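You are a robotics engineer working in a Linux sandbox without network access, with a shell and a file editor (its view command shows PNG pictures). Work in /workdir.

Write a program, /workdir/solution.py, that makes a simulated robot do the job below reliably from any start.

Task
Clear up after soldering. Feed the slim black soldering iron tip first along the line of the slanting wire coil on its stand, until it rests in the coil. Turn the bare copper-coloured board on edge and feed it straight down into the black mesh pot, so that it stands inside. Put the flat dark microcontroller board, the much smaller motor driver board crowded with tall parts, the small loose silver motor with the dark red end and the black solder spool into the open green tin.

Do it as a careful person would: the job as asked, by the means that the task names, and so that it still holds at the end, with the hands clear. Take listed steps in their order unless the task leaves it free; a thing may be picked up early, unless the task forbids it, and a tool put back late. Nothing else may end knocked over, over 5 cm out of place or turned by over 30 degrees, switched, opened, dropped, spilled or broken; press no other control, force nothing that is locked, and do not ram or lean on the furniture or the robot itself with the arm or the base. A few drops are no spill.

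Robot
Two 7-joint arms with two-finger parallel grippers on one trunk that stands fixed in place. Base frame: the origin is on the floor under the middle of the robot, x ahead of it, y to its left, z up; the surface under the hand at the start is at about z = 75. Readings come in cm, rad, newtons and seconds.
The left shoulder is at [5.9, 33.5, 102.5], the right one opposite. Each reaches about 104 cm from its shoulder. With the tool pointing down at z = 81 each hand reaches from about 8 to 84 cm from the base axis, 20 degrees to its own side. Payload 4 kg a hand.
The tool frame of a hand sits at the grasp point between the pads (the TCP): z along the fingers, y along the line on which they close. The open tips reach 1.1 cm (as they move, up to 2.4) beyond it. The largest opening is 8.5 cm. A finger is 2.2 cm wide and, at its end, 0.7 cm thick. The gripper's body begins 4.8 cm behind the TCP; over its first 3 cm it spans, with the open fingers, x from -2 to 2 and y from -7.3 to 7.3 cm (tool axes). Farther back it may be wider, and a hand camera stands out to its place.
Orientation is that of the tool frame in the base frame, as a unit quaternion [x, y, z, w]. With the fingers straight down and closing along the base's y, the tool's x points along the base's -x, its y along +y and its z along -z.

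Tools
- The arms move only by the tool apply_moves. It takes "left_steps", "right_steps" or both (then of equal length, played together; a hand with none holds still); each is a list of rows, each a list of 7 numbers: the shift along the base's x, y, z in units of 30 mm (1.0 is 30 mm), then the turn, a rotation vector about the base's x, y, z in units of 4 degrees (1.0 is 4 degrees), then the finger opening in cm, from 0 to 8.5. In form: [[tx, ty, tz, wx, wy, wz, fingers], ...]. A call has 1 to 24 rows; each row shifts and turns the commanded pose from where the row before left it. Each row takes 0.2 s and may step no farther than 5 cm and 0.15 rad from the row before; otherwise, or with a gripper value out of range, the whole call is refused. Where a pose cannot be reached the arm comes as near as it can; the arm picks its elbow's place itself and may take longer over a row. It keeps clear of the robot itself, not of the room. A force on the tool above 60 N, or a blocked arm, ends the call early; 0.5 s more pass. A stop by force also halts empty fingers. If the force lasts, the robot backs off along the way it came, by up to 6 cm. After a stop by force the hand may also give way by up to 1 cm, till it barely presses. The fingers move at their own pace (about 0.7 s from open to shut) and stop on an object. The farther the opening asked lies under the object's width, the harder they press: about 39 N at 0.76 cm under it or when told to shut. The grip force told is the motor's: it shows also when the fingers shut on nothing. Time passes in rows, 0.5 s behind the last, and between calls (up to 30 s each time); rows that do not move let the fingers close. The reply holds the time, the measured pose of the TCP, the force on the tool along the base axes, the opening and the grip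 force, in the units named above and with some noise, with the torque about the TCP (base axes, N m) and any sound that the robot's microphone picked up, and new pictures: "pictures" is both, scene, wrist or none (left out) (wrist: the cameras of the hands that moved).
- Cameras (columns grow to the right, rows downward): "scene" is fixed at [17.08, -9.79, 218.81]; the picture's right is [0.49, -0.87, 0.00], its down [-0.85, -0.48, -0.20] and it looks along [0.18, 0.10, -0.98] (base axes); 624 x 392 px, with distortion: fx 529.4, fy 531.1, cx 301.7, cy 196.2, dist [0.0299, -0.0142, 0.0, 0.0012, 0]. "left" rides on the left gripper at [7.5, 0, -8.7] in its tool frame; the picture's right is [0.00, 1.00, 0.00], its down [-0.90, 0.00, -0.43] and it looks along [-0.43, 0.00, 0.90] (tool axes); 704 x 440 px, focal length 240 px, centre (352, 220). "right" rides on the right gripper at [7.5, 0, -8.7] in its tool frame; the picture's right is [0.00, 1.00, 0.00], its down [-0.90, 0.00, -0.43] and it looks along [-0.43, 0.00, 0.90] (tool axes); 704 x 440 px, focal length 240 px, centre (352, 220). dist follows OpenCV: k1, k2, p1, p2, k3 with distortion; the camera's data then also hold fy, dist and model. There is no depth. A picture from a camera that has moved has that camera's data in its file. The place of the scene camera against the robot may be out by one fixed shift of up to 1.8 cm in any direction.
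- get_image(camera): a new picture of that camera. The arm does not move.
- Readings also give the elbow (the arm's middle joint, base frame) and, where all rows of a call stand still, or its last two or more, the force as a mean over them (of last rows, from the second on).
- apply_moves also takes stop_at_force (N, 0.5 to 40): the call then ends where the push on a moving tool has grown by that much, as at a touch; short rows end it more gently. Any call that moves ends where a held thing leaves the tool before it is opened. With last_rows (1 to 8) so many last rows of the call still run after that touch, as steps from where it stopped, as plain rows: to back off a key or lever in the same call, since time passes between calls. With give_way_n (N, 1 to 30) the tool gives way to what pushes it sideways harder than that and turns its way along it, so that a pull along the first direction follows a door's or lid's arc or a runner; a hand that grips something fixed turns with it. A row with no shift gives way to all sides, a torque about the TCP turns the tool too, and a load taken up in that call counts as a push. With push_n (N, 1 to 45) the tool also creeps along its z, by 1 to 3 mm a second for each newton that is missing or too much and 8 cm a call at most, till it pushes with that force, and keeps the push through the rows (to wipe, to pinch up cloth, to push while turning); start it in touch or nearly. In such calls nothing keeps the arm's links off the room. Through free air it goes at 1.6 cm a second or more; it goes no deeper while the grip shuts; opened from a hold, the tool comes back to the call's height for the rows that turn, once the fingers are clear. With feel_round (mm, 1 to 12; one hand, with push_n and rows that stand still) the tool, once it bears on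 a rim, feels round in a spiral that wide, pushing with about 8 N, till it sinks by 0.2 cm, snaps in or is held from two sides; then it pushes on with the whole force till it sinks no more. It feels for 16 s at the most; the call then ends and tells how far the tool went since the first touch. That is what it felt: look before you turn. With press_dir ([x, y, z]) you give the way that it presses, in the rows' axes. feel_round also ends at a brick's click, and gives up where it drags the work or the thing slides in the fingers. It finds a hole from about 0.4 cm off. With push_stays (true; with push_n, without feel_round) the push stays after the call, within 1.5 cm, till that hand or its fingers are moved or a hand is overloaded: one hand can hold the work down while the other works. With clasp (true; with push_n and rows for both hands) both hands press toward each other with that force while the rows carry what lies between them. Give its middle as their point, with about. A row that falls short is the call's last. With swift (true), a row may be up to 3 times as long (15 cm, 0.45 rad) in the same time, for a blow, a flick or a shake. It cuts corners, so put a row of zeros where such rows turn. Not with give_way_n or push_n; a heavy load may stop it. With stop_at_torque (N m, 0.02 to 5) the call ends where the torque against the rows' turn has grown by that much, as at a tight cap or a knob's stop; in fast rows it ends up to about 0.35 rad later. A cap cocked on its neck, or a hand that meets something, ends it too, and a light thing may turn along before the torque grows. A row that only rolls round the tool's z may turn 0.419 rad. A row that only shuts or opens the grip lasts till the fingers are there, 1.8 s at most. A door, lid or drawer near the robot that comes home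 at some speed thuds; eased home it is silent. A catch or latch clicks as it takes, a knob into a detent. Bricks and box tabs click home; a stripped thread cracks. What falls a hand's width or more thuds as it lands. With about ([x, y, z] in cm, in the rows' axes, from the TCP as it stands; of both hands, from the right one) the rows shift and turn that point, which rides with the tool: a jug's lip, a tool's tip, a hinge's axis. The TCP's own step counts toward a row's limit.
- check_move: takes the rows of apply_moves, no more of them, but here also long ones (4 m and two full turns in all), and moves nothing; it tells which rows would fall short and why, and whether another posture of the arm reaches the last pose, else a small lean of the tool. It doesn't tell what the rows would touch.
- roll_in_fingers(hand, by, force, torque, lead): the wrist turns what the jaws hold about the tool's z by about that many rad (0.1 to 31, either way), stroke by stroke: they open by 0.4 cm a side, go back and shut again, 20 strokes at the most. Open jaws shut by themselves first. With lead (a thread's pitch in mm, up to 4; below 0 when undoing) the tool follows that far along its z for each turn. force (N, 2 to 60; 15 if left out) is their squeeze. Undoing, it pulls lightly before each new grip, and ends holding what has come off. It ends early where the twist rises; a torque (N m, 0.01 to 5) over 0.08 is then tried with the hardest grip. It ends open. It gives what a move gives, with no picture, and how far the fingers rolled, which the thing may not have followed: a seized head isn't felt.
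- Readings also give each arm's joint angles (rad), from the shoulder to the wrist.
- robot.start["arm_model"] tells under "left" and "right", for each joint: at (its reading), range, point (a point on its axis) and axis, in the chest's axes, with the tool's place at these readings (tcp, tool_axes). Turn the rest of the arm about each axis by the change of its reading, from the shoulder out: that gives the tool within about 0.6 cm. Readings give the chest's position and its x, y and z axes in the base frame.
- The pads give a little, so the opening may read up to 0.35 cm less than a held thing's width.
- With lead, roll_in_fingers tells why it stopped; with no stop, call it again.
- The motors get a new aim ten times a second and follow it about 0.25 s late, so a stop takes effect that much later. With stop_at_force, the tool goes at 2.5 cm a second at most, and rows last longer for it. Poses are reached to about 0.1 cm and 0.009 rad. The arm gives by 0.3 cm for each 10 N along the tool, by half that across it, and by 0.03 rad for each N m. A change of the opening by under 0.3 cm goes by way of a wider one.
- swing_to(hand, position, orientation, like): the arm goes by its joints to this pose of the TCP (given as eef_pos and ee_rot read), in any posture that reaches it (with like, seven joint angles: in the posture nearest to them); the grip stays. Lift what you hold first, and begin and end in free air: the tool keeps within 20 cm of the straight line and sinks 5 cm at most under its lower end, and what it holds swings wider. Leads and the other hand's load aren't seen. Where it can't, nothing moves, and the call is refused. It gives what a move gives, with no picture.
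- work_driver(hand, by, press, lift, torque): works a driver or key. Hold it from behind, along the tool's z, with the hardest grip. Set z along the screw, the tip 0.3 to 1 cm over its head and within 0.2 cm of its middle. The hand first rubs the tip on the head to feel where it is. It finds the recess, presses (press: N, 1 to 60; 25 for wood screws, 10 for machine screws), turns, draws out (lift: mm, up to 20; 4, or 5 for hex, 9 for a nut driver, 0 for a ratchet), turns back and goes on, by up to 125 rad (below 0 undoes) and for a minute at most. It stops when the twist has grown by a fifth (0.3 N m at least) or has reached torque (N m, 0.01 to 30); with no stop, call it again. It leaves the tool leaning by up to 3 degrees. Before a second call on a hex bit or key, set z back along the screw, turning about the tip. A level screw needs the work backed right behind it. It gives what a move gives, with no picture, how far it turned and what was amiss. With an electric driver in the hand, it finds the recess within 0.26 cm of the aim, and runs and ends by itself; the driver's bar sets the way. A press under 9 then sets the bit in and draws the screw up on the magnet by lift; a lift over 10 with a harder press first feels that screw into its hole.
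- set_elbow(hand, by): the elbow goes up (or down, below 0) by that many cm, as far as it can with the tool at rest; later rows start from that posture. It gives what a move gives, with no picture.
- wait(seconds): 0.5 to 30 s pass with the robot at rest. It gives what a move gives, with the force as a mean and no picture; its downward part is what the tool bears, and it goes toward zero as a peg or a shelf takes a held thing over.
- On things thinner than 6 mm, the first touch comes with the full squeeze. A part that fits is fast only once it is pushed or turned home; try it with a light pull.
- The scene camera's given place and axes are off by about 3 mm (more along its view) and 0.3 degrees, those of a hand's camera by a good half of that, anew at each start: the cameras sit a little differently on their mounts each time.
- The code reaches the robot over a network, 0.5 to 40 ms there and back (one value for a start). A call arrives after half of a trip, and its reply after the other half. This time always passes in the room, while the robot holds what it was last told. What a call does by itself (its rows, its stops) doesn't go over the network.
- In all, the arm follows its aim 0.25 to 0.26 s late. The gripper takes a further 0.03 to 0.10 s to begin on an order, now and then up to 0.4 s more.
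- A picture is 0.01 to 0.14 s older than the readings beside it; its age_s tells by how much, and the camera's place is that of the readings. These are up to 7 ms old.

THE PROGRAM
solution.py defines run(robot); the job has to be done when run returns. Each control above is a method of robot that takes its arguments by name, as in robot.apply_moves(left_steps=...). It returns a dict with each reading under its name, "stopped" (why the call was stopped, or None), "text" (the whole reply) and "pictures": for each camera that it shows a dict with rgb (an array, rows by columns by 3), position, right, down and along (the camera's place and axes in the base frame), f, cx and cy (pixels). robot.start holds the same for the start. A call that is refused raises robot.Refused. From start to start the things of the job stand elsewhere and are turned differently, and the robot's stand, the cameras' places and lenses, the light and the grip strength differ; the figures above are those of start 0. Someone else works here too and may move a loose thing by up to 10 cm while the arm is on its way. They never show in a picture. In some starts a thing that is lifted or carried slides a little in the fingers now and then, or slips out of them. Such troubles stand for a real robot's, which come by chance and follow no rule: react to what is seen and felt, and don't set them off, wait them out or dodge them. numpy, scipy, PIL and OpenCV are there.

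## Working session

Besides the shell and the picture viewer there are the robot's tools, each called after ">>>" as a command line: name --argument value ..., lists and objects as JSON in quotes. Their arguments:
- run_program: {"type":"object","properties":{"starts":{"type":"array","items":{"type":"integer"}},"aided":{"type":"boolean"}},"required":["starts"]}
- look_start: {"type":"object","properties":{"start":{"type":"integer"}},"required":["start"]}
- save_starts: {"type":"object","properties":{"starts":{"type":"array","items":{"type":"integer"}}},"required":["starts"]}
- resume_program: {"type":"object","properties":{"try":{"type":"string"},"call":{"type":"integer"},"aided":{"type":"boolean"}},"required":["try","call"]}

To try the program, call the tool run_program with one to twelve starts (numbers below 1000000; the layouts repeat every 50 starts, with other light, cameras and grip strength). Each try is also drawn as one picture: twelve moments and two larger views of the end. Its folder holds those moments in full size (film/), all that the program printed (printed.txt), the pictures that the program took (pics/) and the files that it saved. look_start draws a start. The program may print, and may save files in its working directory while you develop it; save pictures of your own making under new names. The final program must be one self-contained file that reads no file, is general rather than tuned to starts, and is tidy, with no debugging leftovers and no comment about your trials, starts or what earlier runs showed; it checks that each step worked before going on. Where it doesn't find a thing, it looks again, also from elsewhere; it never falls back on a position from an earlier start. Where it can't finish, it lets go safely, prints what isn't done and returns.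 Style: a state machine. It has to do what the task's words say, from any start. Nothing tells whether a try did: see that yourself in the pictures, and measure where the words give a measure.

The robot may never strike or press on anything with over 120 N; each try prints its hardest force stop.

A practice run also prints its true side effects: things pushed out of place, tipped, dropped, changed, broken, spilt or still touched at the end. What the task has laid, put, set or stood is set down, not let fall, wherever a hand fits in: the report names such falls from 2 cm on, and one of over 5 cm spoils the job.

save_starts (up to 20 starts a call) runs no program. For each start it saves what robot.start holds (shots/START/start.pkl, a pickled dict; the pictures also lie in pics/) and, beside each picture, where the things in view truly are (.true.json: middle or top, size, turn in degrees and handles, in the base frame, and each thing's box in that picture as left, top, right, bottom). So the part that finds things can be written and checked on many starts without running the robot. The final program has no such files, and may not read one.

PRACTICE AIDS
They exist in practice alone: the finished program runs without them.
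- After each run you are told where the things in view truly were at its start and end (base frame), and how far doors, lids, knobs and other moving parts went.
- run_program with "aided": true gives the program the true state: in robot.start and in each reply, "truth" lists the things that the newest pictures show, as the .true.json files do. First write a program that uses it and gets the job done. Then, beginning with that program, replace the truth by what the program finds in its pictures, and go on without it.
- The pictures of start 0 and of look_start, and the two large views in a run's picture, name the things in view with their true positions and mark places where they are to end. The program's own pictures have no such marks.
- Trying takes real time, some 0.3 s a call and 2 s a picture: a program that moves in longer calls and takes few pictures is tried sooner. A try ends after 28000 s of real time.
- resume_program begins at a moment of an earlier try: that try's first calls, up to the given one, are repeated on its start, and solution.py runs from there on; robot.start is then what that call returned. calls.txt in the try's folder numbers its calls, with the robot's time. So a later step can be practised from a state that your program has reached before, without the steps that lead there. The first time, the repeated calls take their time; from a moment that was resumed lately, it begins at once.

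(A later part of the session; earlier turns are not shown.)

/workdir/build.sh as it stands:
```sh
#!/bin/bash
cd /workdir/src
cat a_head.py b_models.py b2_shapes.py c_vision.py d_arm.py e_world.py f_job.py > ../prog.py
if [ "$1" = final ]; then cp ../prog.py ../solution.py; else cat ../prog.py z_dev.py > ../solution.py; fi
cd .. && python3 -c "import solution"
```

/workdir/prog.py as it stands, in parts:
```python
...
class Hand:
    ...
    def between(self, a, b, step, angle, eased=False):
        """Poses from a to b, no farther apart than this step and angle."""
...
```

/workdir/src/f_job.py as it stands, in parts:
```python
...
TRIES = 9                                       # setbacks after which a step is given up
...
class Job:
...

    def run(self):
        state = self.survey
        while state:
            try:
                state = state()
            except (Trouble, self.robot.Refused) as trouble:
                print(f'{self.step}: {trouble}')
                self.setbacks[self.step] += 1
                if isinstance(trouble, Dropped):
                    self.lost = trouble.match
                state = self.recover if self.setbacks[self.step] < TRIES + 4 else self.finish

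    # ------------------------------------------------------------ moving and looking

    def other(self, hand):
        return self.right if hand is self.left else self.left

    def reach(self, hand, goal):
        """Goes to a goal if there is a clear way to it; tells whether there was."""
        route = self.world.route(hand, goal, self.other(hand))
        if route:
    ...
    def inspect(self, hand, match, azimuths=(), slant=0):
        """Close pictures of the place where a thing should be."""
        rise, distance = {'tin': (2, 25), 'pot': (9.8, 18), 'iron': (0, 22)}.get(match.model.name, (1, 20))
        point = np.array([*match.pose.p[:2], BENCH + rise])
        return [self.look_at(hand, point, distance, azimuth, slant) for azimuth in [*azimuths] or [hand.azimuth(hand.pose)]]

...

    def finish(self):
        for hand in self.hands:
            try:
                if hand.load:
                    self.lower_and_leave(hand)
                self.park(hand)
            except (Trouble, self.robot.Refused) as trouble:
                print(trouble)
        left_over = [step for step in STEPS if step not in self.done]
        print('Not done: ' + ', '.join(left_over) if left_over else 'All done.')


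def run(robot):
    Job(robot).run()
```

>>> run_program --starts '[522,524,525,527,529,530,531,533,535,539]' --aided true

```text
start 522: the program ran to its end; ended at 501 s after 354 calls; force stops 0; side effects: none; picture: runs/056_start522/film.png
truly, at the start (base frame, cm): cordless soldering iron middle [38.8, -8.8, 75.6], turned -90.0 degrees; iron stand coil top [57.0, -6.0, 76.2], turned -90.0 degrees; copper perfboard middle [39.2, -27.1, 75.1], turned -109.0 degrees; pen pot top [57.5, -45.1, 75.4], turned 79.0 degrees; microcontroller board middle [38.0, 4.7, 75.7], turned -27.0 degrees; battery tin top [50.5, 11.0, 75.4], turned -90.0 degrees; motor driver board middle [65.4, 17.0, 76.4], turned 106.0 degrees; small brushed motor middle [51.2, 46.4, 76.2], turned -60.0 degrees; solder spool middle [49.5, 53.3, 76.7], turned 81.0 degrees; iron stand middle [57.0, -8.0, 78.2], turned -90.0 degrees; battery tin middle [50.5, 11.0, 77.5], turned -90.0 degrees; data cable middle [67.6, -16.2, 75.3]; pen pot middle [57.5, -45.1, 79.9], turned 79.0 degrees
truly, at the end (base frame, cm): cordless soldering iron middle [56.9, -8.9, 81.1], turned 17.0 degrees; iron stand coil top [56.9, -5.2, 76.2], turned -90.0 degrees; copper perfboard middle [57.5, -46.9, 78.6], turned -180.0 degrees; pen pot top [57.5, -45.1, 75.4], turned 79.0 degrees; microcontroller board middle [49.0, 8.0, 76.1], turned 137.0 degrees; battery tin top [50.5, 11.0, 75.4], turned -90.0 degrees; motor driver board middle [54.4, 12.5, 76.8], turned 89.0 degrees; small brushed motor middle [46.3, 13.6, 76.5], turned -90.0 degrees; solder spool middle [50.4, 16.7, 77.1], turned -118.0 degrees; anticlockwise propeller middle [63.9, 58.5, 98.0], turned -90.0 degrees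; front left motor middle [63.9, 58.5, 94.8], turned to 0.0 degrees (shut 0.0, open 360.0); pen pot middle [57.5, -45.1, 79.9], turned 79.0 degrees; iron power switch middle [56.1, -11.0, 83.2], slid to 0.0 (shut 0.0, open 0.6); bench brush middle [70.0, -46.0, 76.4], turned -80.0 degrees; battery tin middle [50.5, 11.0, 77.5], turned -90.0 degrees
truly, parts that move: front left motor turns from 0 (shut) to 360 (open) degrees: 0 at the start, 0 to 0 on the way, 0 at the end; front right motor turns from 0 (shut) to 360 (open) degrees: -0 at the start, -0 to -0 on the way, -0 at the end; transmitter power switch slides from 0 (shut) to 8 (open) mm: 0 at the start, 0 to 0 on the way, 0 at the end; pitch stick turns from 0 (shut) to 24 (open) degrees: 0 at the start, 0 to 0 on the way, 0 at the end; roll gimbal turns from 0 (shut) to 24 (open) degrees: -0 at the start, -0 to -0 on the way, -0 at the end; sprung minus contact slides from 0 (shut) to 5 (open) mm: -0 at the start, -0 to -0 on the way, -0 at the end; kitchen scale tare button slides from 0 (shut) to 2 (open) mm: -0 at the start, -0 to -0 on the way, -0 at the end; roll trim slider slides from -8 (shut) to 8 (open) mm: -0 at the start, -0 to -0 on the way, -0 at the end
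setbacks {} done 6 cpu 54

start 524: the program ran to its end; ended at 593 s after 428 calls; force stops 0; side effects: none; picture: runs/056_start524/film.png
truly, at the start (base frame, cm): cordless soldering iron middle [43.8, -3.8, 75.6], turned -90.0 degrees; iron stand coil top [62.0, -1.0, 76.2], turned -90.0 degrees; copper perfboard middle [62.0, -14.9, 75.1], turned 48.0 degrees; pen pot top [46.0, -18.7, 75.4], turned 10.0 degrees; microcontroller board middle [44.1, 14.9, 75.7], turned 77.0 degrees; battery tin top [61.6, 22.4, 75.4], turned -9.0 degrees; motor driver board middle [48.7, 22.5, 76.4], turned -62.0 degrees; small brushed motor middle [43.1, 57.0, 76.2], turned -88.0 degrees; solder spool middle [43.2, 47.7, 76.7], turned 164.0 degrees; pen pot middle [46.0, -18.7, 79.9], turned 10.0 degrees; iron stand middle [62.0, -3.0, 78.2], turned -90.0 degrees; anticlockwise propeller middle [68.9, 63.5, 98.0], turned -90.0 degrees; front left motor middle [68.9, 63.5, 94.8], turned to 0.0 degrees (shut 0.0, open 360.0); data cable middle [72.6, -11.2, 75.3]; battery tin middle [61.6, 22.4, 77.5], turned -9.0 degrees; usb plug middle [77.3, -6.2, 75.4], turned 17.0 degrees
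truly, at the end (base frame, cm): cordless soldering iron middle [62.0, -4.0, 81.1], turned 17.0 degrees; iron stand coil top [62.0, -0.3, 76.2], turned -90.0 degrees; copper perfboard middle [46.0, -20.4, 78.6], turned -1.0 degrees; pen pot top [46.0, -18.7, 75.4], turned 10.0 degrees; microcontroller board middle [65.5, 21.8, 76.1], turned 81.0 degrees; battery tin top [61.6, 22.4, 75.4], turned -9.0 degrees; motor driver board middle [60.1, 18.2, 76.8], turned 173.0 degrees; small brushed motor middle [59.7, 25.9, 76.5], turned 171.0 degrees; solder spool middle [56.2, 22.7, 77.1], turned 152.0 degrees; pen pot middle [46.0, -18.7, 79.9], turned 10.0 degrees; anticlockwise propeller middle [68.9, 63.5, 98.0], turned -90.0 degrees; front left motor middle [68.9, 63.5, 94.8], turned to 0.0 degrees (shut 0.0, open 360.0); battery tin middle [61.6, 22.4, 77.5], turned -9.0 degrees; earphone splitter middle [71.6, 37.4, 75.3], turned 165.0 degrees
truly, parts that move: front left motor turns from 0 (shut) to 360 (open) degrees: 0 at the start, 0 to 0 on the way, 0 at the end; transmitter power switch slides from 0 (shut) to 8 (open) mm: 0 at the start, 0 to 0 on the way, 0 at the end; yaw trim slider slides from -8 (shut) to 8 (open) mm: -0 at the start, -0 to -0 on the way, -0 at the end; roll trim slider slides from -8 (shut) to 8 (open) mm: -0 at the start, -0 to -0 on the way, -0 at the end; pitch stick turns from 0 (shut) to 24 (open) degrees: 0 at the start, 0 to 0 on the way, 0 at the end; pitch trim slider slides from -8 (shut) to 8 (open) mm: -0 at the start, -0 to -0 on the way, -0 at the end; kitchen scale tare button slides from 0 (shut) to 2 (open) mm: -0 at the start, -0 to -0 on the way, -0 at the end; sprung minus contact slides from 0 (shut) to 5 (open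) mm: -0 at the start, -0 to -0 on the way, -0 at the end
setbacks {'board': 1, 'motor': 1} done 6 cpu 57

start 525: the program ran to its end; ended at 514 s after 396 calls; force stops 0; side effects: none; picture: runs/056_start525/film.png
truly, at the start (base frame, cm): cordless soldering iron middle [38.8, -13.8, 75.6], turned -90.0 degrees; iron stand coil top [57.0, -11.0, 76.2], turned -90.0 degrees; copper perfboard middle [40.9, -34.2, 75.1], turned -55.0 degrees; pen pot top [51.4, -47.5, 75.4], turned -144.0 degrees; microcontroller board middle [38.3, -3.4, 75.7], turned -64.0 degrees; battery tin top [46.4, 18.4, 75.4], turned -120.0 degrees; motor driver board middle [51.5, -11.8, 76.4], turned -93.0 degrees; small brushed motor middle [39.6, 46.8, 76.2], turned -68.0 degrees; solder spool middle [46.9, 34.0, 76.7], turned 58.0 degrees; iron stand middle [57.0, -13.0, 78.2], turned -90.0 degrees; battery tin middle [46.4, 18.4, 77.5], turned -120.0 degrees; pen pot middle [51.4, -47.5, 79.9], turned -144.0 degrees; data cable middle [67.6, -21.2, 75.3]; usb plug middle [72.3, -16.2, 75.4], turned 17.0 degrees
truly, at the end (base frame, cm): cordless soldering iron middle [56.9, -13.9, 81.1], turned 18.0 degrees; iron stand coil top [56.9, -10.1, 76.2], turned -90.0 degrees; copper perfboard middle [51.5, -49.3, 78.6], turned 2.0 degrees; pen pot top [51.4, -47.5, 75.4], turned -144.0 degrees; microcontroller board middle [44.3, 14.8, 76.1], turned -30.0 degrees; battery tin top [46.4, 18.4, 75.4], turned -120.0 degrees; motor driver board middle [43.2, 21.2, 76.8], turned -122.0 degrees; small brushed motor middle [50.7, 19.2, 76.5], turned -120.0 degrees; solder spool middle [48.7, 23.3, 77.1], turned 76.0 degrees; anticlockwise propeller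 middle [63.9, 53.5, 98.0], turned -90.0 degrees; front left motor middle [63.9, 53.5, 94.8], turned to 0.0 degrees (shut 0.0, open 360.0); pen pot middle [51.4, -47.5, 79.9], turned -144.0 degrees; iron power switch middle [56.1, -15.9, 83.3], slid to 0.0 (shut 0.0, open 0.6); battery tin middle [46.4, 18.4, 77.5], turned -120.0 degrees; bench brush middle [70.0, -51.0, 76.4], turned -80.0 degrees
truly, parts that move: front left motor turns from 0 (shut) to 360 (open) degrees: 0 at the start, 0 to 0 on the way, 0 at the end; front right motor turns from 0 (shut) to 360 (open) degrees: -0 at the start, -0 to -0 on the way, -0 at the end; roll gimbal turns from 0 (shut) to 24 (open) degrees: -0 at the start, -0 to -0 on the way, -0 at the end; transmitter power switch slides from 0 (shut) to 8 (open) mm: 0 at the start, 0 to 0 on the way, 0 at the end; yaw trim slider slides from -8 (shut) to 8 (open) mm: -0 at the start, -0 to -0 on the way, -0 at the end; roll trim slider slides from -8 (shut) to 8 (open) mm: -0 at the start, -0 to -0 on the way, -0 at the end; pitch stick turns from 0 (shut) to 24 (open) degrees: 0 at the start, 0 to 0 on the way, 0 at the end; kitchen scale tare button slides from 0 (shut) to 2 (open) mm: -0 at the start, -0 to -0 on the way, -0 at the end
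setbacks {} done 6 cpu 54

start 527: the program ran to its end; ended at 469 s after 351 calls; force stops 0; side effects: none; picture: runs/056_start527/film.png
truly, at the start (base frame, cm): cordless soldering iron middle [43.8, -8.8, 75.6], turned -90.0 degrees; iron stand coil top [62.0, -6.0, 76.2], turned -90.0 degrees; copper perfboard middle [57.3, -20.2, 75.1], turned -106.0 degrees; pen pot top [54.4, -33.7, 75.4], turned 71.0 degrees; microcontroller board middle [52.4, 1.5, 75.7], turned -175.0 degrees; battery tin top [53.2, 18.6, 75.4], turned 2.0 degrees; motor driver board middle [73.5, 18.3, 76.4], turned -83.0 degrees; small brushed motor middle [69.6, 23.3, 76.2], turned -93.0 degrees; solder spool middle [44.6, 37.0, 76.7], turned 73.0 degrees; pen pot middle [54.4, -33.7, 79.9], turned 71.0 degrees; iron stand middle [62.0, -8.0, 78.2], turned -90.0 degrees; battery tin middle [53.2, 18.6, 77.5], turned 2.0 degrees; data cable middle [72.6, -16.2, 75.3]; usb plug middle [77.3, -11.2, 75.4], turned 17.0 degrees; bench brush middle [75.0, -46.0, 76.4], turned -80.0 degrees
truly, at the end (base frame, cm): cordless soldering iron middle [61.9, -9.0, 81.1], turned 18.0 degrees; iron stand coil top [61.9, -5.2, 76.2], turned -90.0 degrees; copper perfboard middle [54.4, -35.4, 78.6], turned 179.0 degrees; pen pot top [54.4, -33.7, 75.4], turned 71.0 degrees; microcontroller board middle [49.2, 18.4, 76.1], turned -88.0 degrees; battery tin top [53.2, 18.6, 75.4], turned 2.0 degrees; motor driver board middle [54.1, 14.4, 76.8], turned -178.0 degrees; small brushed motor middle [55.3, 20.9, 76.5], turned -42.0 degrees; solder spool middle [58.6, 18.8, 77.1], turned 74.0 degrees; pen pot middle [54.4, -33.7, 79.9], turned 71.0 degrees; anticlockwise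 propeller middle [68.9, 58.5, 98.0], turned -90.0 degrees; front left motor middle [68.9, 58.5, 94.8], turned to 0.0 degrees (shut 0.0, open 360.0); battery tin middle [53.2, 18.6, 77.5], turned 2.0 degrees; iron power switch middle [61.1, -11.0, 83.2], slid to 0.0 (shut 0.0, open 0.6)
truly, parts that move: front left motor turns from 0 (shut) to 360 (open) degrees: 0 at the start, 0 to 0 on the way, 0 at the end; transmitter power switch slides from 0 (shut) to 8 (open) mm: 0 at the start, 0 to 0 on the way, 0 at the end; roll trim slider slides from -8 (shut) to 8 (open) mm: -0 at the start, -0 to -0 on the way, -0 at the end; pitch stick turns from 0 (shut) to 24 (open) degrees: 0 at the start, 0 to 0 on the way, 0 at the end; kitchen scale tare button slides from 0 (shut) to 2 (open) mm: -0 at the start, -0 to -0 on the way, -0 at the end; sprung minus contact slides from 0 (shut) to 5 (open) mm: -0 at the start, -0 to -0 on the way, -0 at the end; roll gimbal turns from 0 (shut) to 24 (open) degrees: -0 at the start, -0 to -0 on the way, -0 at the end; iron power switch slides from 0 (shut) to 6 (open) mm: 0 at the start, 0 to 0 on the way, 0 at the end
setbacks {'spool': 1} done 6 cpu 51

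start 529: the program ran to its end; ended at 637 s after 471 calls; force stops 0; side effects: none; picture: runs/056_start529/film.png
truly, at the start (base frame, cm): cordless soldering iron middle [48.8, -8.8, 75.6], turned -90.0 degrees; iron stand coil top [67.0, -6.0, 76.2], turned -90.0 degrees; copper perfboard middle [56.8, -19.8, 75.1], turned 127.0 degrees; pen pot top [70.1, -54.7, 75.4], turned -175.0 degrees; microcontroller board middle [55.1, 10.9, 75.7], turned -176.0 degrees; battery tin top [54.6, 27.5, 75.4], turned 49.0 degrees; motor driver board middle [64.9, -1.2, 76.4], turned -91.0 degrees; small brushed motor middle [52.6, 53.2, 76.2], turned -125.0 degrees; solder spool middle [73.5, 23.9, 76.7], turned 160.0 degrees; iron stand middle [67.0, -8.0, 78.2], turned -90.0 degrees; battery tin middle [54.6, 27.5, 77.5], turned 49.0 degrees; data cable middle [77.6, -16.2, 75.3]; usb plug middle [82.3, -11.2, 75.4], turned 17.0 degrees; pen pot middle [70.1, -54.7, 79.9], turned -175.0 degrees
truly, at the end (base frame, cm): cordless soldering iron middle [66.9, -8.9, 81.1], turned 17.0 degrees; iron stand coil top [66.9, -5.2, 76.2], turned -90.0 degrees; copper perfboard middle [70.4, -53.1, 78.7], turned 180.0 degrees; pen pot top [70.1, -54.7, 75.4], turned -175.0 degrees; microcontroller board middle [52.1, 24.4, 76.1], turned -40.0 degrees; battery tin top [54.6, 27.5, 75.4], turned 49.0 degrees; motor driver board middle [53.2, 30.2, 76.9], turned -56.0 degrees; small brushed motor middle [58.9, 26.2, 76.5], turned -130.0 degrees; solder spool middle [58.0, 31.4, 77.1], turned -153.0 degrees; battery tin middle [54.6, 27.5, 77.5], turned 49.0 degrees; anticlockwise propeller middle [73.9, 58.5, 98.0], turned -90.0 degrees; pen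 pot middle [70.1, -54.7, 79.9], turned -175.0 degrees
truly, parts that move: front right motor turns from 0 (shut) to 360 (open) degrees: -0 at the start, -0 to -0 on the way, -0 at the end; front left motor turns from 0 (shut) to 360 (open) degrees: 0 at the start, 0 to 0 on the way, 0 at the end; transmitter power switch slides from 0 (shut) to 8 (open) mm: 0 at the start, 0 to 0 on the way, 0 at the end; roll trim slider slides from -8 (shut) to 8 (open) mm: -0 at the start, -0 to -0 on the way, -0 at the end; pitch stick turns from 0 (shut) to 24 (open) degrees: 0 at the start, 0 to 0 on the way, 0 at the end; kitchen scale tare button slides from 0 (shut) to 2 (open) mm: -0 at the start, -0 to -0 on the way, -0 at the end; sprung minus contact slides from 0 (shut) to 5 (open) mm: -0 at the start, -0 to -0 on the way, -0 at the end; iron power switch slides from 0 (shut) to 6 (open) mm: 0 at the start, 0 to 0 on the way, 0 at the end
setbacks {'iron': 1, 'board': 1} done 6 cpu 60

start 530: the program ran to its end; ended at 504 s after 359 calls; force stops 0; side effects: none; picture: runs/056_start530/film.png
truly, at the start (base frame, cm): cordless soldering iron middle [43.8, -3.8, 75.6], turned -90.0 degrees; iron stand coil top [62.0, -1.0, 76.2], turned -90.0 degrees; copper perfboard middle [51.1, 1.6, 75.1], turned 170.0 degrees; pen pot top [51.8, -14.7, 75.4], turned 155.0 degrees; microcontroller board middle [48.0, 10.0, 75.7], turned -90.0 degrees; battery tin top [46.4, 21.6, 75.4], turned -6.0 degrees; motor driver board middle [65.6, 6.0, 76.4], turned -89.0 degrees; small brushed motor middle [46.1, 34.9, 76.2], turned 136.0 degrees; solder spool middle [55.7, 57.3, 76.7], turned -132.0 degrees; battery tin middle [46.4, 21.6, 77.5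], turned -6.0 degrees; pen pot middle [51.8, -14.7, 79.9], turned 155.0 degrees; iron stand middle [62.0, -3.0, 78.2], turned -90.0 degrees; earphone splitter middle [71.6, 37.4, 75.3], turned 165.0 degrees; anticlockwise propeller middle [68.9, 63.5, 98.0], turned -90.0 degrees; front left motor middle [68.9, 63.5, 94.8], turned to 0.0 degrees (shut 0.0, open 360.0); data cable middle [72.6, -11.2, 75.3]
truly, at the end (base frame, cm): cordless soldering iron middle [61.9, -4.0, 81.1], turned 17.0 degrees; iron stand coil top [61.9, -0.3, 76.2], turned -91.0 degrees; copper perfboard middle [51.9, -16.3, 78.6], turned -180.0 degrees; pen pot top [51.8, -14.7, 75.4], turned 155.0 degrees; microcontroller board middle [49.5, 20.6, 76.1], turned -52.0 degrees; battery tin top [46.4, 21.6, 75.4], turned -6.0 degrees; motor driver board middle [46.0, 25.8, 76.8], turned -5.0 degrees; small brushed motor middle [43.2, 18.0, 76.5], turned -6.0 degrees; solder spool middle [41.0, 22.1, 77.1], turned 140.0 degrees; battery tin middle [46.4, 21.6, 77.5], turned -6.0 degrees; anticlockwise propeller middle [68.9, 63.5, 98.0], turned -90.0 degrees; front left motor middle [68.9, 63.5, 94.8], turned to 0.0 degrees (shut 0.0, open 360.0); pen pot middle [51.8, -14.7, 79.9], turned 155.0 degrees; earphone splitter middle [71.6, 37.4, 75.3], turned 165.0 degrees
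truly, parts that move: front left motor turns from 0 (shut) to 360 (open) degrees: 0 at the start, 0 to 0 on the way, 0 at the end; transmitter power switch slides from 0 (shut) to 8 (open) mm: 0 at the start, 0 to 0 on the way, 0 at the end; front right motor turns from 0 (shut) to 360 (open) degrees: -0 at the start, -0 to -0 on the way, -0 at the end; roll trim slider slides from -8 (shut) to 8 (open) mm: -0 at the start, -0 to -0 on the way, -0 at the end; yaw trim slider slides from -8 (shut) to 8 (open) mm: -0 at the start, -0 to -0 on the way, -0 at the end; pitch stick turns from 0 (shut) to 24 (open) degrees: 0 at the start, 0 to 0 on the way, 0 at the end; kitchen scale tare button slides from 0 (shut) to 2 (open) mm: -0 at the start, -0 to -0 on the way, -0 at the end; sprung minus contact slides from 0 (shut) to 5 (open) mm: -0 at the start, -0 to -0 on the way, -0 at the end
setbacks {'spool': 1} done 6 cpu 52

start 531: the program ran to its end; ended at 428 s after 307 calls; force stops 0; side effects: none; picture: runs/056_start531/film.png
truly, at the start (base frame, cm): cordless soldering iron middle [43.8, -3.8, 75.6], turned -90.0 degrees; iron stand coil top [62.0, -1.0, 76.2], turned -90.0 degrees; copper perfboard middle [44.3, -36.7, 75.1], turned -157.0 degrees; pen pot top [56.1, -42.7, 75.4], turned 125.0 degrees; microcontroller board middle [47.1, 4.6, 75.7], turned 115.0 degrees; battery tin top [46.4, 26.0, 75.4], turned 180.0 degrees; motor driver board middle [58.3, 7.6, 76.4], turned 88.0 degrees; small brushed motor middle [51.9, 55.0, 76.2], turned -141.0 degrees; solder spool middle [56.2, 49.1, 76.7], turned -156.0 degrees; battery tin middle [46.4, 26.0, 77.5], turned 180.0 degrees; iron stand middle [62.0, -3.0, 78.2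], turned -90.0 degrees; pen pot middle [56.1, -42.7, 79.9], turned 125.0 degrees; clockwise propeller middle [89.1, 38.4, 98.0], turned -90.0 degrees; data cable middle [72.6, -11.2, 75.3]; round data plug middle [79.2, 13.2, 77.1], turned -14.0 degrees; anticlockwise propeller middle [68.9, 63.5, 98.0], turned -90.0 degrees
truly, at the end (base frame, cm): cordless soldering iron middle [62.0, -3.9, 81.1], turned 16.0 degrees; iron stand coil top [61.9, -0.1, 76.2], turned -89.0 degrees; copper perfboard middle [56.3, -44.4, 78.6], turned -179.0 degrees; pen pot top [56.1, -42.7, 75.4], turned 125.0 degrees; microcontroller board middle [42.6, 26.4, 76.1], turned 89.0 degrees; battery tin top [46.4, 26.0, 75.4], turned 180.0 degrees; motor driver board middle [47.1, 22.1, 76.8], turned -5.0 degrees; small brushed motor middle [48.6, 30.0, 76.5], turned 1.0 degrees; solder spool middle [51.7, 25.9, 77.1], turned -163.0 degrees; pen pot middle [56.1, -42.7, 79.9], turned 125.0 degrees; battery tin middle [46.4, 26.0, 77.5], turned 180.0 degrees; anticlockwise propeller middle [68.9, 63.5, 98.0], turned -90.0 degrees
truly, parts that move: front left motor turns from 0 (shut) to 360 (open) degrees: 0 at the start, 0 to 0 on the way, 0 at the end; transmitter power switch slides from 0 (shut) to 8 (open) mm: 0 at the start, 0 to 0 on the way, 0 at the end; roll trim slider slides from -8 (shut) to 8 (open) mm: -0 at the start, -0 to -0 on the way, -0 at the end; yaw trim slider slides from -8 (shut) to 8 (open) mm: -0 at the start, -0 to -0 on the way, -0 at the end; pitch stick turns from 0 (shut) to 24 (open) degrees: 0 at the start, 0 to 0 on the way, 0 at the end; kitchen scale tare button slides from 0 (shut) to 2 (open) mm: -0 at the start, -0 to -0 on the way, -0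 at the end; sprung minus contact slides from 0 (shut) to 5 (open) mm: -0 at the start, -0 to -0 on the way, -0 at the end; roll gimbal turns from 0 (shut) to 24 (open) degrees: -0 at the start, -0 to -0 on the way, -0 at the end
setbacks {} done 6 cpu 48

start 533: the program ran to its end; ended at 477 s after 352 calls; force stops 0; side effects: none; picture: runs/056_start533/film.png
truly, at the start (base frame, cm): cordless soldering iron middle [43.8, -13.8, 75.6], turned -90.0 degrees; iron stand coil top [62.0, -11.0, 76.2], turned -90.0 degrees; copper perfboard middle [50.6, -37.5, 75.1], turned 167.0 degrees; pen pot top [61.7, -52.7, 75.4], turned 95.0 degrees; microcontroller board middle [53.1, -5.9, 75.7], turned 12.0 degrees; battery tin top [63.7, 14.4, 75.4], turned -9.0 degrees; motor driver board middle [56.1, 2.9, 76.4], turned -147.0 degrees; small brushed motor middle [42.1, 17.0, 76.2], turned 164.0 degrees; solder spool middle [48.1, 22.9, 76.7], turned 36.0 degrees; battery tin middle [63.7, 14.4, 77.5], turned -9.0 degrees; pen pot middle [61.7, -52.7, 79.9], turned 95.0 degrees; iron stand middle [62.0, -13.0, 78.2], turned -90.0 degrees
truly, at the end (base frame, cm): cordless soldering iron middle [62.3, -13.9, 81.1], turned 16.0 degrees; iron stand coil top [62.3, -10.1, 76.2], turned -90.0 degrees; copper perfboard middle [61.8, -54.2, 78.6], turned -176.0 degrees; pen pot top [61.7, -52.7, 75.4], turned 95.0 degrees; microcontroller board middle [68.3, 14.1, 76.1], turned 81.0 degrees; battery tin top [63.7, 14.4, 75.4], turned -9.0 degrees; motor driver board middle [62.2, 10.6, 76.8], turned 170.0 degrees; small brushed motor middle [62.8, 18.1, 76.5], turned 170.0 degrees; solder spool middle [58.5, 15.1, 77.1], turned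 29.0 degrees; pen pot middle [61.7, -52.7, 79.9], turned 95.0 degrees; iron power switch middle [61.5, -15.9, 83.3], slid to 0.0 (shut 0.0, open 0.6)
truly, parts that move: front left motor turns from 0 (shut) to 360 (open) degrees: 0 at the start, 0 to 0 on the way, 0 at the end; transmitter power switch slides from 0 (shut) to 8 (open) mm: 0 at the start, 0 to 0 on the way, 0 at the end; front right motor turns from 0 (shut) to 360 (open) degrees: -0 at the start, -0 to -0 on the way, -0 at the end; roll trim slider slides from -8 (shut) to 8 (open) mm: -0 at the start, -0 to -0 on the way, -0 at the end; pitch stick turns from 0 (shut) to 24 (open) degrees: 0 at the start, 0 to 0 on the way, 0 at the end; kitchen scale tare button slides from 0 (shut) to 2 (open) mm: -0 at the start, -0 to -0 on the way, -0 at the end; sprung minus contact slides from 0 (shut) to 5 (open) mm: -0 at the start, -0 to -0 on the way, -0 at the end; test button slides from 0 (shut) to 3 (open) mm: -0 at the start, -0 to -0 on the way, -0 at the end
setbacks {} done 6 cpu 47

start 535: the program ran to its end; ended at 441 s after 331 calls; force stops 0; side effects: none; picture: runs/056_start535/film.png
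truly, at the start (base frame, cm): cordless soldering iron middle [43.8, -8.8, 75.6], turned -90.0 degrees; iron stand coil top [62.0, -6.0, 76.2], turned -90.0 degrees; copper perfboard middle [46.6, -16.3, 75.1], turned -13.0 degrees; pen pot top [46.1, -47.2, 75.4], turned -172.0 degrees; microcontroller board middle [68.7, 17.1, 75.7], turned 12.0 degrees; battery tin top [48.6, 16.9, 75.4], turned -135.0 degrees; motor driver board middle [62.5, -1.8, 76.4], turned -20.0 degrees; small brushed motor middle [60.8, 47.3, 76.2], turned 76.0 degrees; solder spool middle [49.1, 37.4, 76.7], turned -45.0 degrees; battery tin middle [48.6, 16.9, 77.5], turned -135.0 degrees; iron stand middle [62.0, -8.0, 78.2], turned -90.0 degrees; anticlockwise propeller middle [68.9, 58.5, 98.0], turned -90.0 degrees; front left motor middle [68.9, 58.5, 94.8], turned to 0.0 degrees (shut 0.0, open 360.0); pen pot middle [46.1, -47.2, 79.9], turned -172.0 degrees; clockwise propeller middle [89.1, 33.4, 98.0], turned -90.0 degrees; front right motor middle [89.1, 33.4, 94.8], turned to -0.0 degrees (shut 0.0, open 360.0)
truly, at the end (base frame, cm): cordless soldering iron middle [62.0, -9.1, 81.1], turned 16.0 degrees; iron stand coil top [62.0, -5.4, 76.2], turned -90.0 degrees; copper perfboard middle [46.1, -49.1, 78.7], turned -1.0 degrees; pen pot top [46.1, -47.2, 75.4], turned -172.0 degrees; microcontroller board middle [45.8, 14.1, 76.1], turned 135.0 degrees; battery tin top [48.6, 16.9, 75.4], turned -135.0 degrees; motor driver board middle [52.5, 14.3, 76.8], turned 44.0 degrees; small brushed motor middle [47.8, 20.0, 76.5], turned 133.0 degrees; solder spool middle [52.3, 20.6, 77.1], turned -7.0 degrees; pen pot middle [46.1, -47.2, 79.9], turned -172.0 degrees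; anticlockwise propeller middle [68.9, 58.5, 98.0], turned -90.0 degrees; front left motor middle [68.9, 58.5, 94.8], turned to 0.0 degrees (shut 0.0, open 360.0); battery tin middle [48.6, 16.9, 77.5], turned -135.0 degrees; iron power switch middle [61.2, -11.2, 83.3], slid to 0.0 (shut 0.0, open 0.6)
truly, parts that move: front left motor turns from 0 (shut) to 360 (open) degrees: 0 at the start, 0 to 0 on the way, 0 at the end; front right motor turns from 0 (shut) to 360 (open) degrees: -0 at the start, -0 to -0 on the way, -0 at the end; transmitter power switch slides from 0 (shut) to 8 (open) mm: 0 at the start, 0 to 0 on the way, 0 at the end; pitch stick turns from 0 (shut) to 24 (open) degrees: 0 at the start, 0 to 0 on the way, 0 at the end; roll gimbal turns from 0 (shut) to 24 (open) degrees: -0 at the start, -0 to -0 on the way, -0 at the end; roll trim slider slides from -8 (shut) to 8 (open) mm: -0 at the start, -0 to -0 on the way, -0 at the end; kitchen scale tare button slides from 0 (shut) to 2 (open) mm: -0 at the start, -0 to -0 on the way, -0 at the end; sprung minus contact slides from 0 (shut) to 5 (open) mm: -0 at the start, -0 to -0 on the way, -0 at the end
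setbacks {} done 6 cpu 46

start 539: the program ran to its end; ended at 425 s after 321 calls; force stops 0; side effects: none; picture: runs/056_start539/film.png
truly, at the start (base frame, cm): cordless soldering iron middle [48.8, -8.8, 75.6], turned -90.0 degrees; iron stand coil top [67.0, -6.0, 76.2], turned -90.0 degrees; copper perfboard middle [53.3, -27.3, 75.1], turned -156.0 degrees; pen pot top [68.2, -49.5, 75.4], turned -2.0 degrees; microcontroller board middle [48.7, 3.0, 75.7], turned -67.0 degrees; battery tin top [60.0, 22.0, 75.4], turned -90.0 degrees; motor driver board middle [47.7, 14.1, 76.4], turned 128.0 degrees; small brushed motor middle [59.0, 38.6, 76.2], turned 49.0 degrees; solder spool middle [57.0, 46.8, 76.7], turned 150.0 degrees; battery tin middle [60.0, 22.0, 77.5], turned -90.0 degrees; iron stand middle [67.0, -8.0, 78.2], turned -90.0 degrees
truly, at the end (base frame, cm): cordless soldering iron middle [66.8, -8.9, 81.1], turned 19.0 degrees; iron stand coil top [66.8, -5.2, 76.2], turned -89.0 degrees; copper perfboard middle [68.2, -51.1, 78.6], turned 180.0 degrees; pen pot top [68.2, -49.5, 75.4], turned -2.0 degrees; microcontroller board middle [60.3, 17.9, 76.1], turned -180.0 degrees; battery tin top [60.0, 22.0, 75.4], turned -90.0 degrees; motor driver board middle [55.9, 22.9, 76.8], turned 89.0 degrees; small brushed motor middle [63.5, 25.1, 76.5], turned 90.0 degrees; solder spool middle [59.9, 27.7, 77.1], turned 150.0 degrees; anticlockwise propeller middle [73.9, 58.5, 98.0], turned -90.0 degrees; front left motor middle [73.9, 58.5, 94.8], turned to 0.0 degrees (shut 0.0, open 360.0); pen pot middle [68.2, -49.5, 79.9], turned -2.0 degrees; battery tin middle [60.0, 22.0, 77.5], turned -90.0 degrees
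truly, parts that move: front left motor turns from 0 (shut) to 360 (open) degrees: 0 at the start, 0 to 0 on the way, 0 at the end; front right motor turns from 0 (shut) to 360 (open) degrees: -0 at the start, -0 to -0 on the way, -0 at the end; transmitter power switch slides from 0 (shut) to 8 (open) mm: 0 at the start, 0 to 0 on the way, 0 at the end; roll trim slider slides from -8 (shut) to 8 (open) mm: -0 at the start, -0 to -0 on the way, -0 at the end; pitch stick turns from 0 (shut) to 24 (open) degrees: 0 at the start, 0 to 0 on the way, 0 at the end; sprung minus contact slides from 0 (shut) to 5 (open) mm: -0 at the start, -0 to -0 on the way, -0 at the end; kitchen scale tare button slides from 0 (shut) to 2 (open) mm: -0 at the start, -0 to -0 on the way, -0 at the end; iron power switch slides from 0 (shut) to 6 (open) mm: 0 at the start, 0 to 0 on the way, 0 at the end
setbacks {} done 6 cpu 44
```

```bash
cd /workdir; for r in 524 527 529 530; do grep -hE "^(board|iron|controller|driver|motor|spool|survey):" runs/056_start$r/log.txt | cut -c1-120; done; cat > /tmp/e5.py <<'E'
from tools.ed import *
between('f_job.py',"    def run(self):","    # ------------------------------------------------------------ moving and looking","""    def run(self):
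        state = self.survey
        while state != self.finish:
            try:
                state = state()
            except Exception as trouble:        # whatever it is, the hands have to end up empty and clear
                print(f'{self.step}: {trouble}')
                self.setbacks[self.step] += 1
                if isinstance(trouble, Dropped):
                    self.lost = trouble.match
                state = self.recover if self.setbacks[self.step] < TRIES + 4 else self.finish
        self.finish()

""")
sub('f_job.py','''    def finish(self):
''','''    def finish(self):
        """Puts down what is still held, parks the hands, and tells what isn't done."""
''')
E
python3 -c "exec(open('/tmp/e5.py').read())" && ./build.sh final; cp prog.py dev/prog_057.py; cmp prog.py solution.py; wc solution.py; grep -nE "truth|open\(|pickle|sleep|import os|imwrite|\.save|np\.load" solution.py | head; grep -n "print(" solution.py | cut -c1-130; grep -oE "# [^-].*" solution.py | cut -c1-110 | grep -iE "start|run|tri(al|ed)|seen|earlier|found|test" ; awk 'length>130{print FILENAME": "NR": "$0}' solution.py | cut -c1-190; tail -5 solution.py
```

```text
board: the board left the fingers
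motor: the motor left the fingers
spool: the spool left the fingers
iron: the iron left the fingers
board: the board left the fingers
spool: the spool left the fingers
  2355  13703 119016 solution.py
608:    def footprint(self, z):
751:            part, cells = self.grid.crop(view.footprint(z))
1633:                print(f'{self.step}: {trouble}')
2089:            print(f'The {self.step} fell into the tin, and stays as it lies.')
2349:                print(trouble)
2351:        print('Not done: ' + ', '.join(left_over) if left_over else 'All done.')
solution.py: 459:         yield Grasp(Pose(offset * heading(azimuth) - R @ corner, R), width, width + 0.7, abs(offset) + abs(pitch) / 10 - 2, press=0.2)
solution.py: 908:                 other = cv2.warpPerspective(small[k], to_other, size, flags=cv2.WARP_INVERSE_MAP | cv2.INTER_LINEAR, borderValue=9)
solution.py: 943:             fit = cv2.matchTemplate(flats[j][0][row - wide:row + wide + 1, col - wide:col + wide + 1], piece, cv2.TM_CCOEFF_NORMED)
solution.py: 959:             gaps = (a.hit(pixels[:, 0], BENCH, a.nominal @ mount(d)) - b.hit(pixels[:, 1], BENCH, b.nominal @ mount(d)))[:, :2] / 0.03
solution.py: 1173: SLOTS = {'controller': (-4.4, 0.6), 'driver': (0.8, 4.0), 'motor': (1.2, 3.4), 'spool': (5.3, 0.0)}     # on either side of the tin's long axis
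solution.py: 1309:                 yield from filter(self.plausible, evidence.search(model, floor, count, lambda *xy: self.unclaimed(name, *xy) & within(*xy)))
solution.py: 1331:         rough = self.matches(name, evidence, self.floor_at(name, around), 1, lambda xs, ys: np.hypot(xs - around[0], ys - around[1]) < radius)
solution.py: 1449:         for offset, pitch, extra, aside in itertools.product((0, 25, -25, 50, -50, 90, -90), (0, 15, -15, 30, 45), (0, 5, 12), asides):
solution.py: 1468:             return hand.strain(tool) + hand.strain(tool.back(HOVER)) + (0.5 if hand.side == 'right' else 0) + self.failures(hand, tool, 4)
solution.py: 1473:             return cost + crowding(min(obstacles.room(tool, way[1].width), *(obstacles.room(tool.back(d), opening) for d in (0, 1.5, 3, 6))))
solution.py: 1475:         ways = by_cost((grasp.cost, (hand, grasp)) for hand in hands for grasp in grasps_of(match.model) if makeshift or not grasp.makeshift)
solution.py: 1522:         ranks = np.linalg.norm(self.free_spots - near[:2], axis=1) / 10 + np.maximum(4 - gaps, 0) + 8 * self.brink(self.free_spots[:, 0])
solution.py: 1528:         obstacles = self.obstacles(without=[name], extra=[self.seated_iron()] if name != 'iron' and 'stand' in self.things else [])
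solution.py: 1770:             moved = self.sighted(name, self.inspect(hand, self.world.things[name], hand.azimuth(hand.pose) * 0.6 + np.array([-30, 30])))
solution.py: 1841:         best, top = climb(score, np.array(max(itertools.product(np.arange(0, 18, 0.75), np.arange(-2.7, 2.7, 0.6)), key=score)), 0.2)
solution.py: 1855:             self.world.things |= {name: replace(self.world.things[name], pose=moved @ self.world.things[name].pose) for name in names}
solution.py: 2007:         gaps = {name: other.pose.gap(match.pose)[0] for name, other in self.world.things.items() if name in STEPS and name not in self.done}
solution.py: 2228:             way = self.first_reached(hand, self.world.pot_ways(hand), lambda w: pot_poses(self.world.things['pot'].pose, hand.load, *w)[0])
        print('Not done: ' + ', '.join(left_over) if left_over else 'All done.')


def run(robot):
    Job(robot).run()
```

```bash
cd /workdir; wc -l solution.py; cmp solution.py dev/prog_057.py && echo same; grep -n -i -E "truth|open\(|pickle|\.pkl|log\.txt|aided" solution.py | head; python3 -c "import solution; print('ok')"; awk 'length>130' solution.py | wc -l
```

```text
2355 solution.py
same
ok
18
```

```bash
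cd /workdir; awk 'length>130 {print FILENAME":"FNR": "$0}' src/[a-f]*.py; sed -n 1,60p solution.py
```

```text
src/b2_shapes.py:113:         yield Grasp(Pose(offset * heading(azimuth) - R @ corner, R), width, width + 0.7, abs(offset) + abs(pitch) / 10 - 2, press=0.2)
src/c_vision.py:355:                 other = cv2.warpPerspective(small[k], to_other, size, flags=cv2.WARP_INVERSE_MAP | cv2.INTER_LINEAR, borderValue=9)
src/c_vision.py:390:             fit = cv2.matchTemplate(flats[j][0][row - wide:row + wide + 1, col - wide:col + wide + 1], piece, cv2.TM_CCOEFF_NORMED)
src/c_vision.py:406:             gaps = (a.hit(pixels[:, 0], BENCH, a.nominal @ mount(d)) - b.hit(pixels[:, 1], BENCH, b.nominal @ mount(d)))[:, :2] / 0.03
src/e_world.py:11: SLOTS = {'controller': (-4.4, 0.6), 'driver': (0.8, 4.0), 'motor': (1.2, 3.4), 'spool': (5.3, 0.0)}     # on either side of the tin's long axis
src/e_world.py:147:                 yield from filter(self.plausible, evidence.search(model, floor, count, lambda *xy: self.unclaimed(name, *xy) & within(*xy)))
src/e_world.py:169:         rough = self.matches(name, evidence, self.floor_at(name, around), 1, lambda xs, ys: np.hypot(xs - around[0], ys - around[1]) < radius)
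src/e_world.py:287:         for offset, pitch, extra, aside in itertools.product((0, 25, -25, 50, -50, 90, -90), (0, 15, -15, 30, 45), (0, 5, 12), asides):
src/e_world.py:306:             return hand.strain(tool) + hand.strain(tool.back(HOVER)) + (0.5 if hand.side == 'right' else 0) + self.failures(hand, tool, 4)
src/e_world.py:311:             return cost + crowding(min(obstacles.room(tool, way[1].width), *(obstacles.room(tool.back(d), opening) for d in (0, 1.5, 3, 6))))
src/e_world.py:313:         ways = by_cost((grasp.cost, (hand, grasp)) for hand in hands for grasp in grasps_of(match.model) if makeshift or not grasp.makeshift)
src/e_world.py:360:         ranks = np.linalg.norm(self.free_spots - near[:2], axis=1) / 10 + np.maximum(4 - gaps, 0) + 8 * self.brink(self.free_spots[:, 0])
src/e_world.py:366:         obstacles = self.obstacles(without=[name], extra=[self.seated_iron()] if name != 'iron' and 'stand' in self.things else [])
src/f_job.py:178:             moved = self.sighted(name, self.inspect(hand, self.world.things[name], hand.azimuth(hand.pose) * 0.6 + np.array([-30, 30])))
src/f_job.py:249:         best, top = climb(score, np.array(max(itertools.product(np.arange(0, 18, 0.75), np.arange(-2.7, 2.7, 0.6)), key=score)), 0.2)
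src/f_job.py:263:             self.world.things |= {name: replace(self.world.things[name], pose=moved @ self.world.things[name].pose) for name in names}
src/f_job.py:415:         gaps = {name: other.pose.gap(match.pose)[0] for name, other in self.world.things.items() if name in STEPS and name not in self.done}
src/f_job.py:636:             way = self.first_reached(hand, self.world.pot_ways(hand), lambda w: pot_poses(self.world.things['pot'].pose, hand.load, *w)[0])
"""Clears the bench after soldering.

The iron is fed into the coil of its stand, the copper board is stood in the mesh pot, and the
controller, the driver board, the motor and the spool are set into the tin. Everything is found
with the two hand cameras. The job is a state machine (class Job, at the end of the file):

    survey -> choose -> take_iron  -> aim_iron   -> feed_iron  -> leave_iron  -> choose
                     -> take_board -> hand_over  -> feed_board -> check_board -> choose
                     -> take_part  -> place_part -> check_part -> choose
                     -> move_aside -> choose                    (a thing is in the way or hard to take)
                     -> take_pot   -> tip_pot    -> return_pot  (the board has slid down in the pot)
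                     -> review     -> finish

A state that goes wrong raises Trouble, which leads through recover and find_lost back to choose.
Lengths are in cm, in the base frame; angles are in degrees unless a name says otherwise.
"""
import contextlib
import functools
import heapq
import itertools
from dataclasses import dataclass, field, replace

import cv2
import numpy as np
from scipy import ndimage
from scipy.optimize import least_squares, minimize
from scipy.sparse.csgraph import connected_components
from scipy.spatial import cKDTree
from scipy.spatial.distance import cdist
from scipy.spatial.transform import Rotation

BENCH = 75.0                                    # height of the bench top
WORK_AREA = (28.0, -68.0, 92.0, 68.0)           # x0, y0, x1, y1 of all that the hands can reach
UP = np.array([0.0, 0.0, 1.0])


# ---------------------------------------------------------------- geometry

def unit(v):
    v = np.asarray(v, float)
    return v / np.linalg.norm(v)


def wrap(angle, period=360.0):
    return (angle + period / 2) % period - period / 2


def turn(axis, angle):
    """Rotation matrix for a turn about an axis."""
    return cv2.Rodrigues(unit(axis) * np.radians(angle))[0]


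def heading(angle):
    return np.array([np.cos(np.radians(angle)), np.sin(np.radians(angle)), 0.0])


def bearing(v):
    return float(np.degrees(np.arctan2(v[1], v[0])))
```

```bash
cd /workdir; grep -n "#" solution.py | cut -c1-170 | head -120
```

```text
32:BENCH = 75.0                                    # height of the bench top
33:WORK_AREA = (28.0, -68.0, 92.0, 68.0)           # x0, y0, x1, y1 of all that the hands can reach
37:# ---------------------------------------------------------------- geometry
133:# ---------------------------------------------------------------- what the things look like
142:    normals: np.ndarray = None                  # directions across an edge, in rad
201:    period: float                               # turn after which it looks the same; 0 if round
202:    sure: float                                 # score from which a match counts
204:    tumbled: bool = False                       # whether it only comes to lie like this by a fall
213:COIL_SEAT = np.array([-1.89, 0.0, 1.2])         # where the tip comes to rest, in the stand's frame
308:    Model('controller', (5.6, 6.9, 1.4), (      # on its back
313:    Model('driver', (4.4, 4.4, 2.4), (          # on its side
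318:    Model('motor', (2.4, 2.4, 2.8), (           # on its end
323:    Model('spool', (4.6, 4.6, 3.4), (           # on its head
328:    Model('driver', (4.4, 4.4, 2.4), (          # on its side, with the controller's parts all round it
336:# Marks for things that don't lie level. The coil's are in the frame of the iron that rests in it.
348:# ---------------------------------------------------------------- shapes and grasps
350:CAMERA = Pose(np.array([7.5, 0.0, -8.7]), turn([0, 1, 0], -25.5) @ turn(UP, 90))     # in its tool frame
353:RIM_PITCH = -45                                 # of a hand that holds the upright pot
354:SHOULDER = np.array([3.5, 0.0, 0.6])            # where the iron's handle ends, in its frame
435:    tool: Pose                                  # in the thing's frame
439:    slack: float = 0.5                          # by how much the width may turn out otherwise
440:    press: float = 0.0                          # how far the hand goes on once the fingers touch the bench
441:    makeshift: bool = False                     # whether it only serves to move the thing to a handier place
480:        # The iron is taken ahead of its switch.
490:        # From the side it is taken off its middle, where a pad would be caught between two of its stiff wires.
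504:    pose: Pose                                  # in the tool frame
555:# ---------------------------------------------------------------- pictures
557:LAST_ROW = 336                                  # below this row a picture shows little but the gripper
574:        self.free = self.past_fingers.copy()    # pixels that neither the hand nor its load hides
677:    paling = 1 + 1.6 * ramp(light, 0.7, 1.3)    # by how much glare washes a colour out
698:    seen: float = 1.0                           # the share of the thing that was in view
967:# ---------------------------------------------------------------- the hands
969:USUAL_POSTURE = [0.0, 0.3, 0.0, 1.3, 0.0, 1.5, 0.0]         # joint angles in rad: elbow up, camera ahead
970:SHUT = 0.08                                     # fingers that stand closer than this hold nothing
1007:        self.aim = 8.5                          # the opening last asked for
1164:# ---------------------------------------------------------------- what is known, and planning
1166:PARTS = ('controller', 'driver', 'motor', 'spool')          # what goes into the tin
1167:THINGS = ('tin', 'pot', 'stand', 'board', 'iron', 'motor', 'spool', 'controller', 'driver')     # the plainest first
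1168:HOVER = 10.0                                    # a grasp begins this far back along the fingers
1169:LOW, HIGH = BENCH + 4.0, BENCH + 6.3            # a carried thing's underside over the bench, and over the tin
1170:RELEASE = 0.6                                   # how far the fingers open to let a thing go
1171:BEFORE_COIL = (-2.15, 3.05, 0.0)                # ahead, rise and tilt of the iron, see coil_pose
1173:SLOTS = {'controller': (-4.4, 0.6), 'driver': (0.8, 4.0), 'motor': (1.2, 3.4), 'spool': (5.3, 0.0)}     # on either side of the tin's long axis
1252:        self.things = {}                        # name -> Match
1253:        self.clutter = np.zeros((0, 3))         # points on everything else that rises from the bench
1254:        self.background = []                    # the first pictures of the bench, with the things of the job left out
1255:        self.free_spots = np.zeros((0, 2))      # bare places on the bench
1256:        self.front = WORK_AREA[0]               # x of the bench's front edge, as near as the things on it tell
1257:        self.fallen = set()                     # names of the things that may have tumbled
1258:        self.failed = []                        # (hand, tool pose) of grasps that came to nothing
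1326:        if name != 'pot' and 'pot' in self.things:                          # its mesh would pass for all kinds of marks
1334:        if name == 'motor':                                                 # it mirrors the tin's green
1505:        for rise in (0, 1.5):                   # on the floor, or else with a finger or an edge over the flat controller
1579:    end = -np.sign(board.R[:, 1] @ -UP)         # the end that points away from the giving hand's wrist
1595:# ---------------------------------------------------------------- the job
1599:TRIES = 9                                       # setbacks after which a step is given up
1600:OVERLAP = 1.2                                   # how far the pads reach over the board's faces
1601:SURVEY_ROWS = ((45, 116, 12, (49, 38, 27, 16, 5)),          # camera x, z, pitch and the stops in y
1616:        self.step = 'survey'                    # the step that is under way
1617:        self.subject = None                     # the thing that is being moved for it
1618:        self.hand = self.left                   # the hand that moves it
1619:        self.roll = 0.0                         # of the left hand about the coil's line
1620:        self.lost = None                        # where a thing was when it left the fingers
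1621:        self.board_slid = False                 # whether it lies slanting in the pot
1622:        self.pot_place = None                   # where the pot belongs while it is carried
1624:        self.blind_spots = []                   # poses from which a thing didn't show although it was there
1632:            except Exception as trouble:        # whatever it is, the hands have to end up empty and clear
1640:    # ------------------------------------------------------------ moving and looking
1809:        if board and view.pose.local(board.pose.p)[2] > 6:                  # its copper would pass for the coil's brass
1843:        beside = self.world.spot('board', views, pot.p, 10)                 # from there it would show through the mesh
1875:    # ------------------------------------------------------------ picking up and setting down
1967:    # ------------------------------------------------------------ ways to do each step
2032:    # ------------------------------------------------------------ states
```

```bash
cd /workdir; cat > /tmp/e90.py <<'EOF'
from tools.ed import *
def w(f, old, new): sub(f, old, new)
import inspect
print(inspect.getsource(sub))
EOF
python3 -c "exec(open('/tmp/e90.py').read())"
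```

```text
def sub(path, old, new):
    path='/workdir/src/'+path
    s=open(path).read(); assert s.count(old)==1, (path, old[:60], s.count(old)); open(path,'w').write(s.replace(old,new))
```

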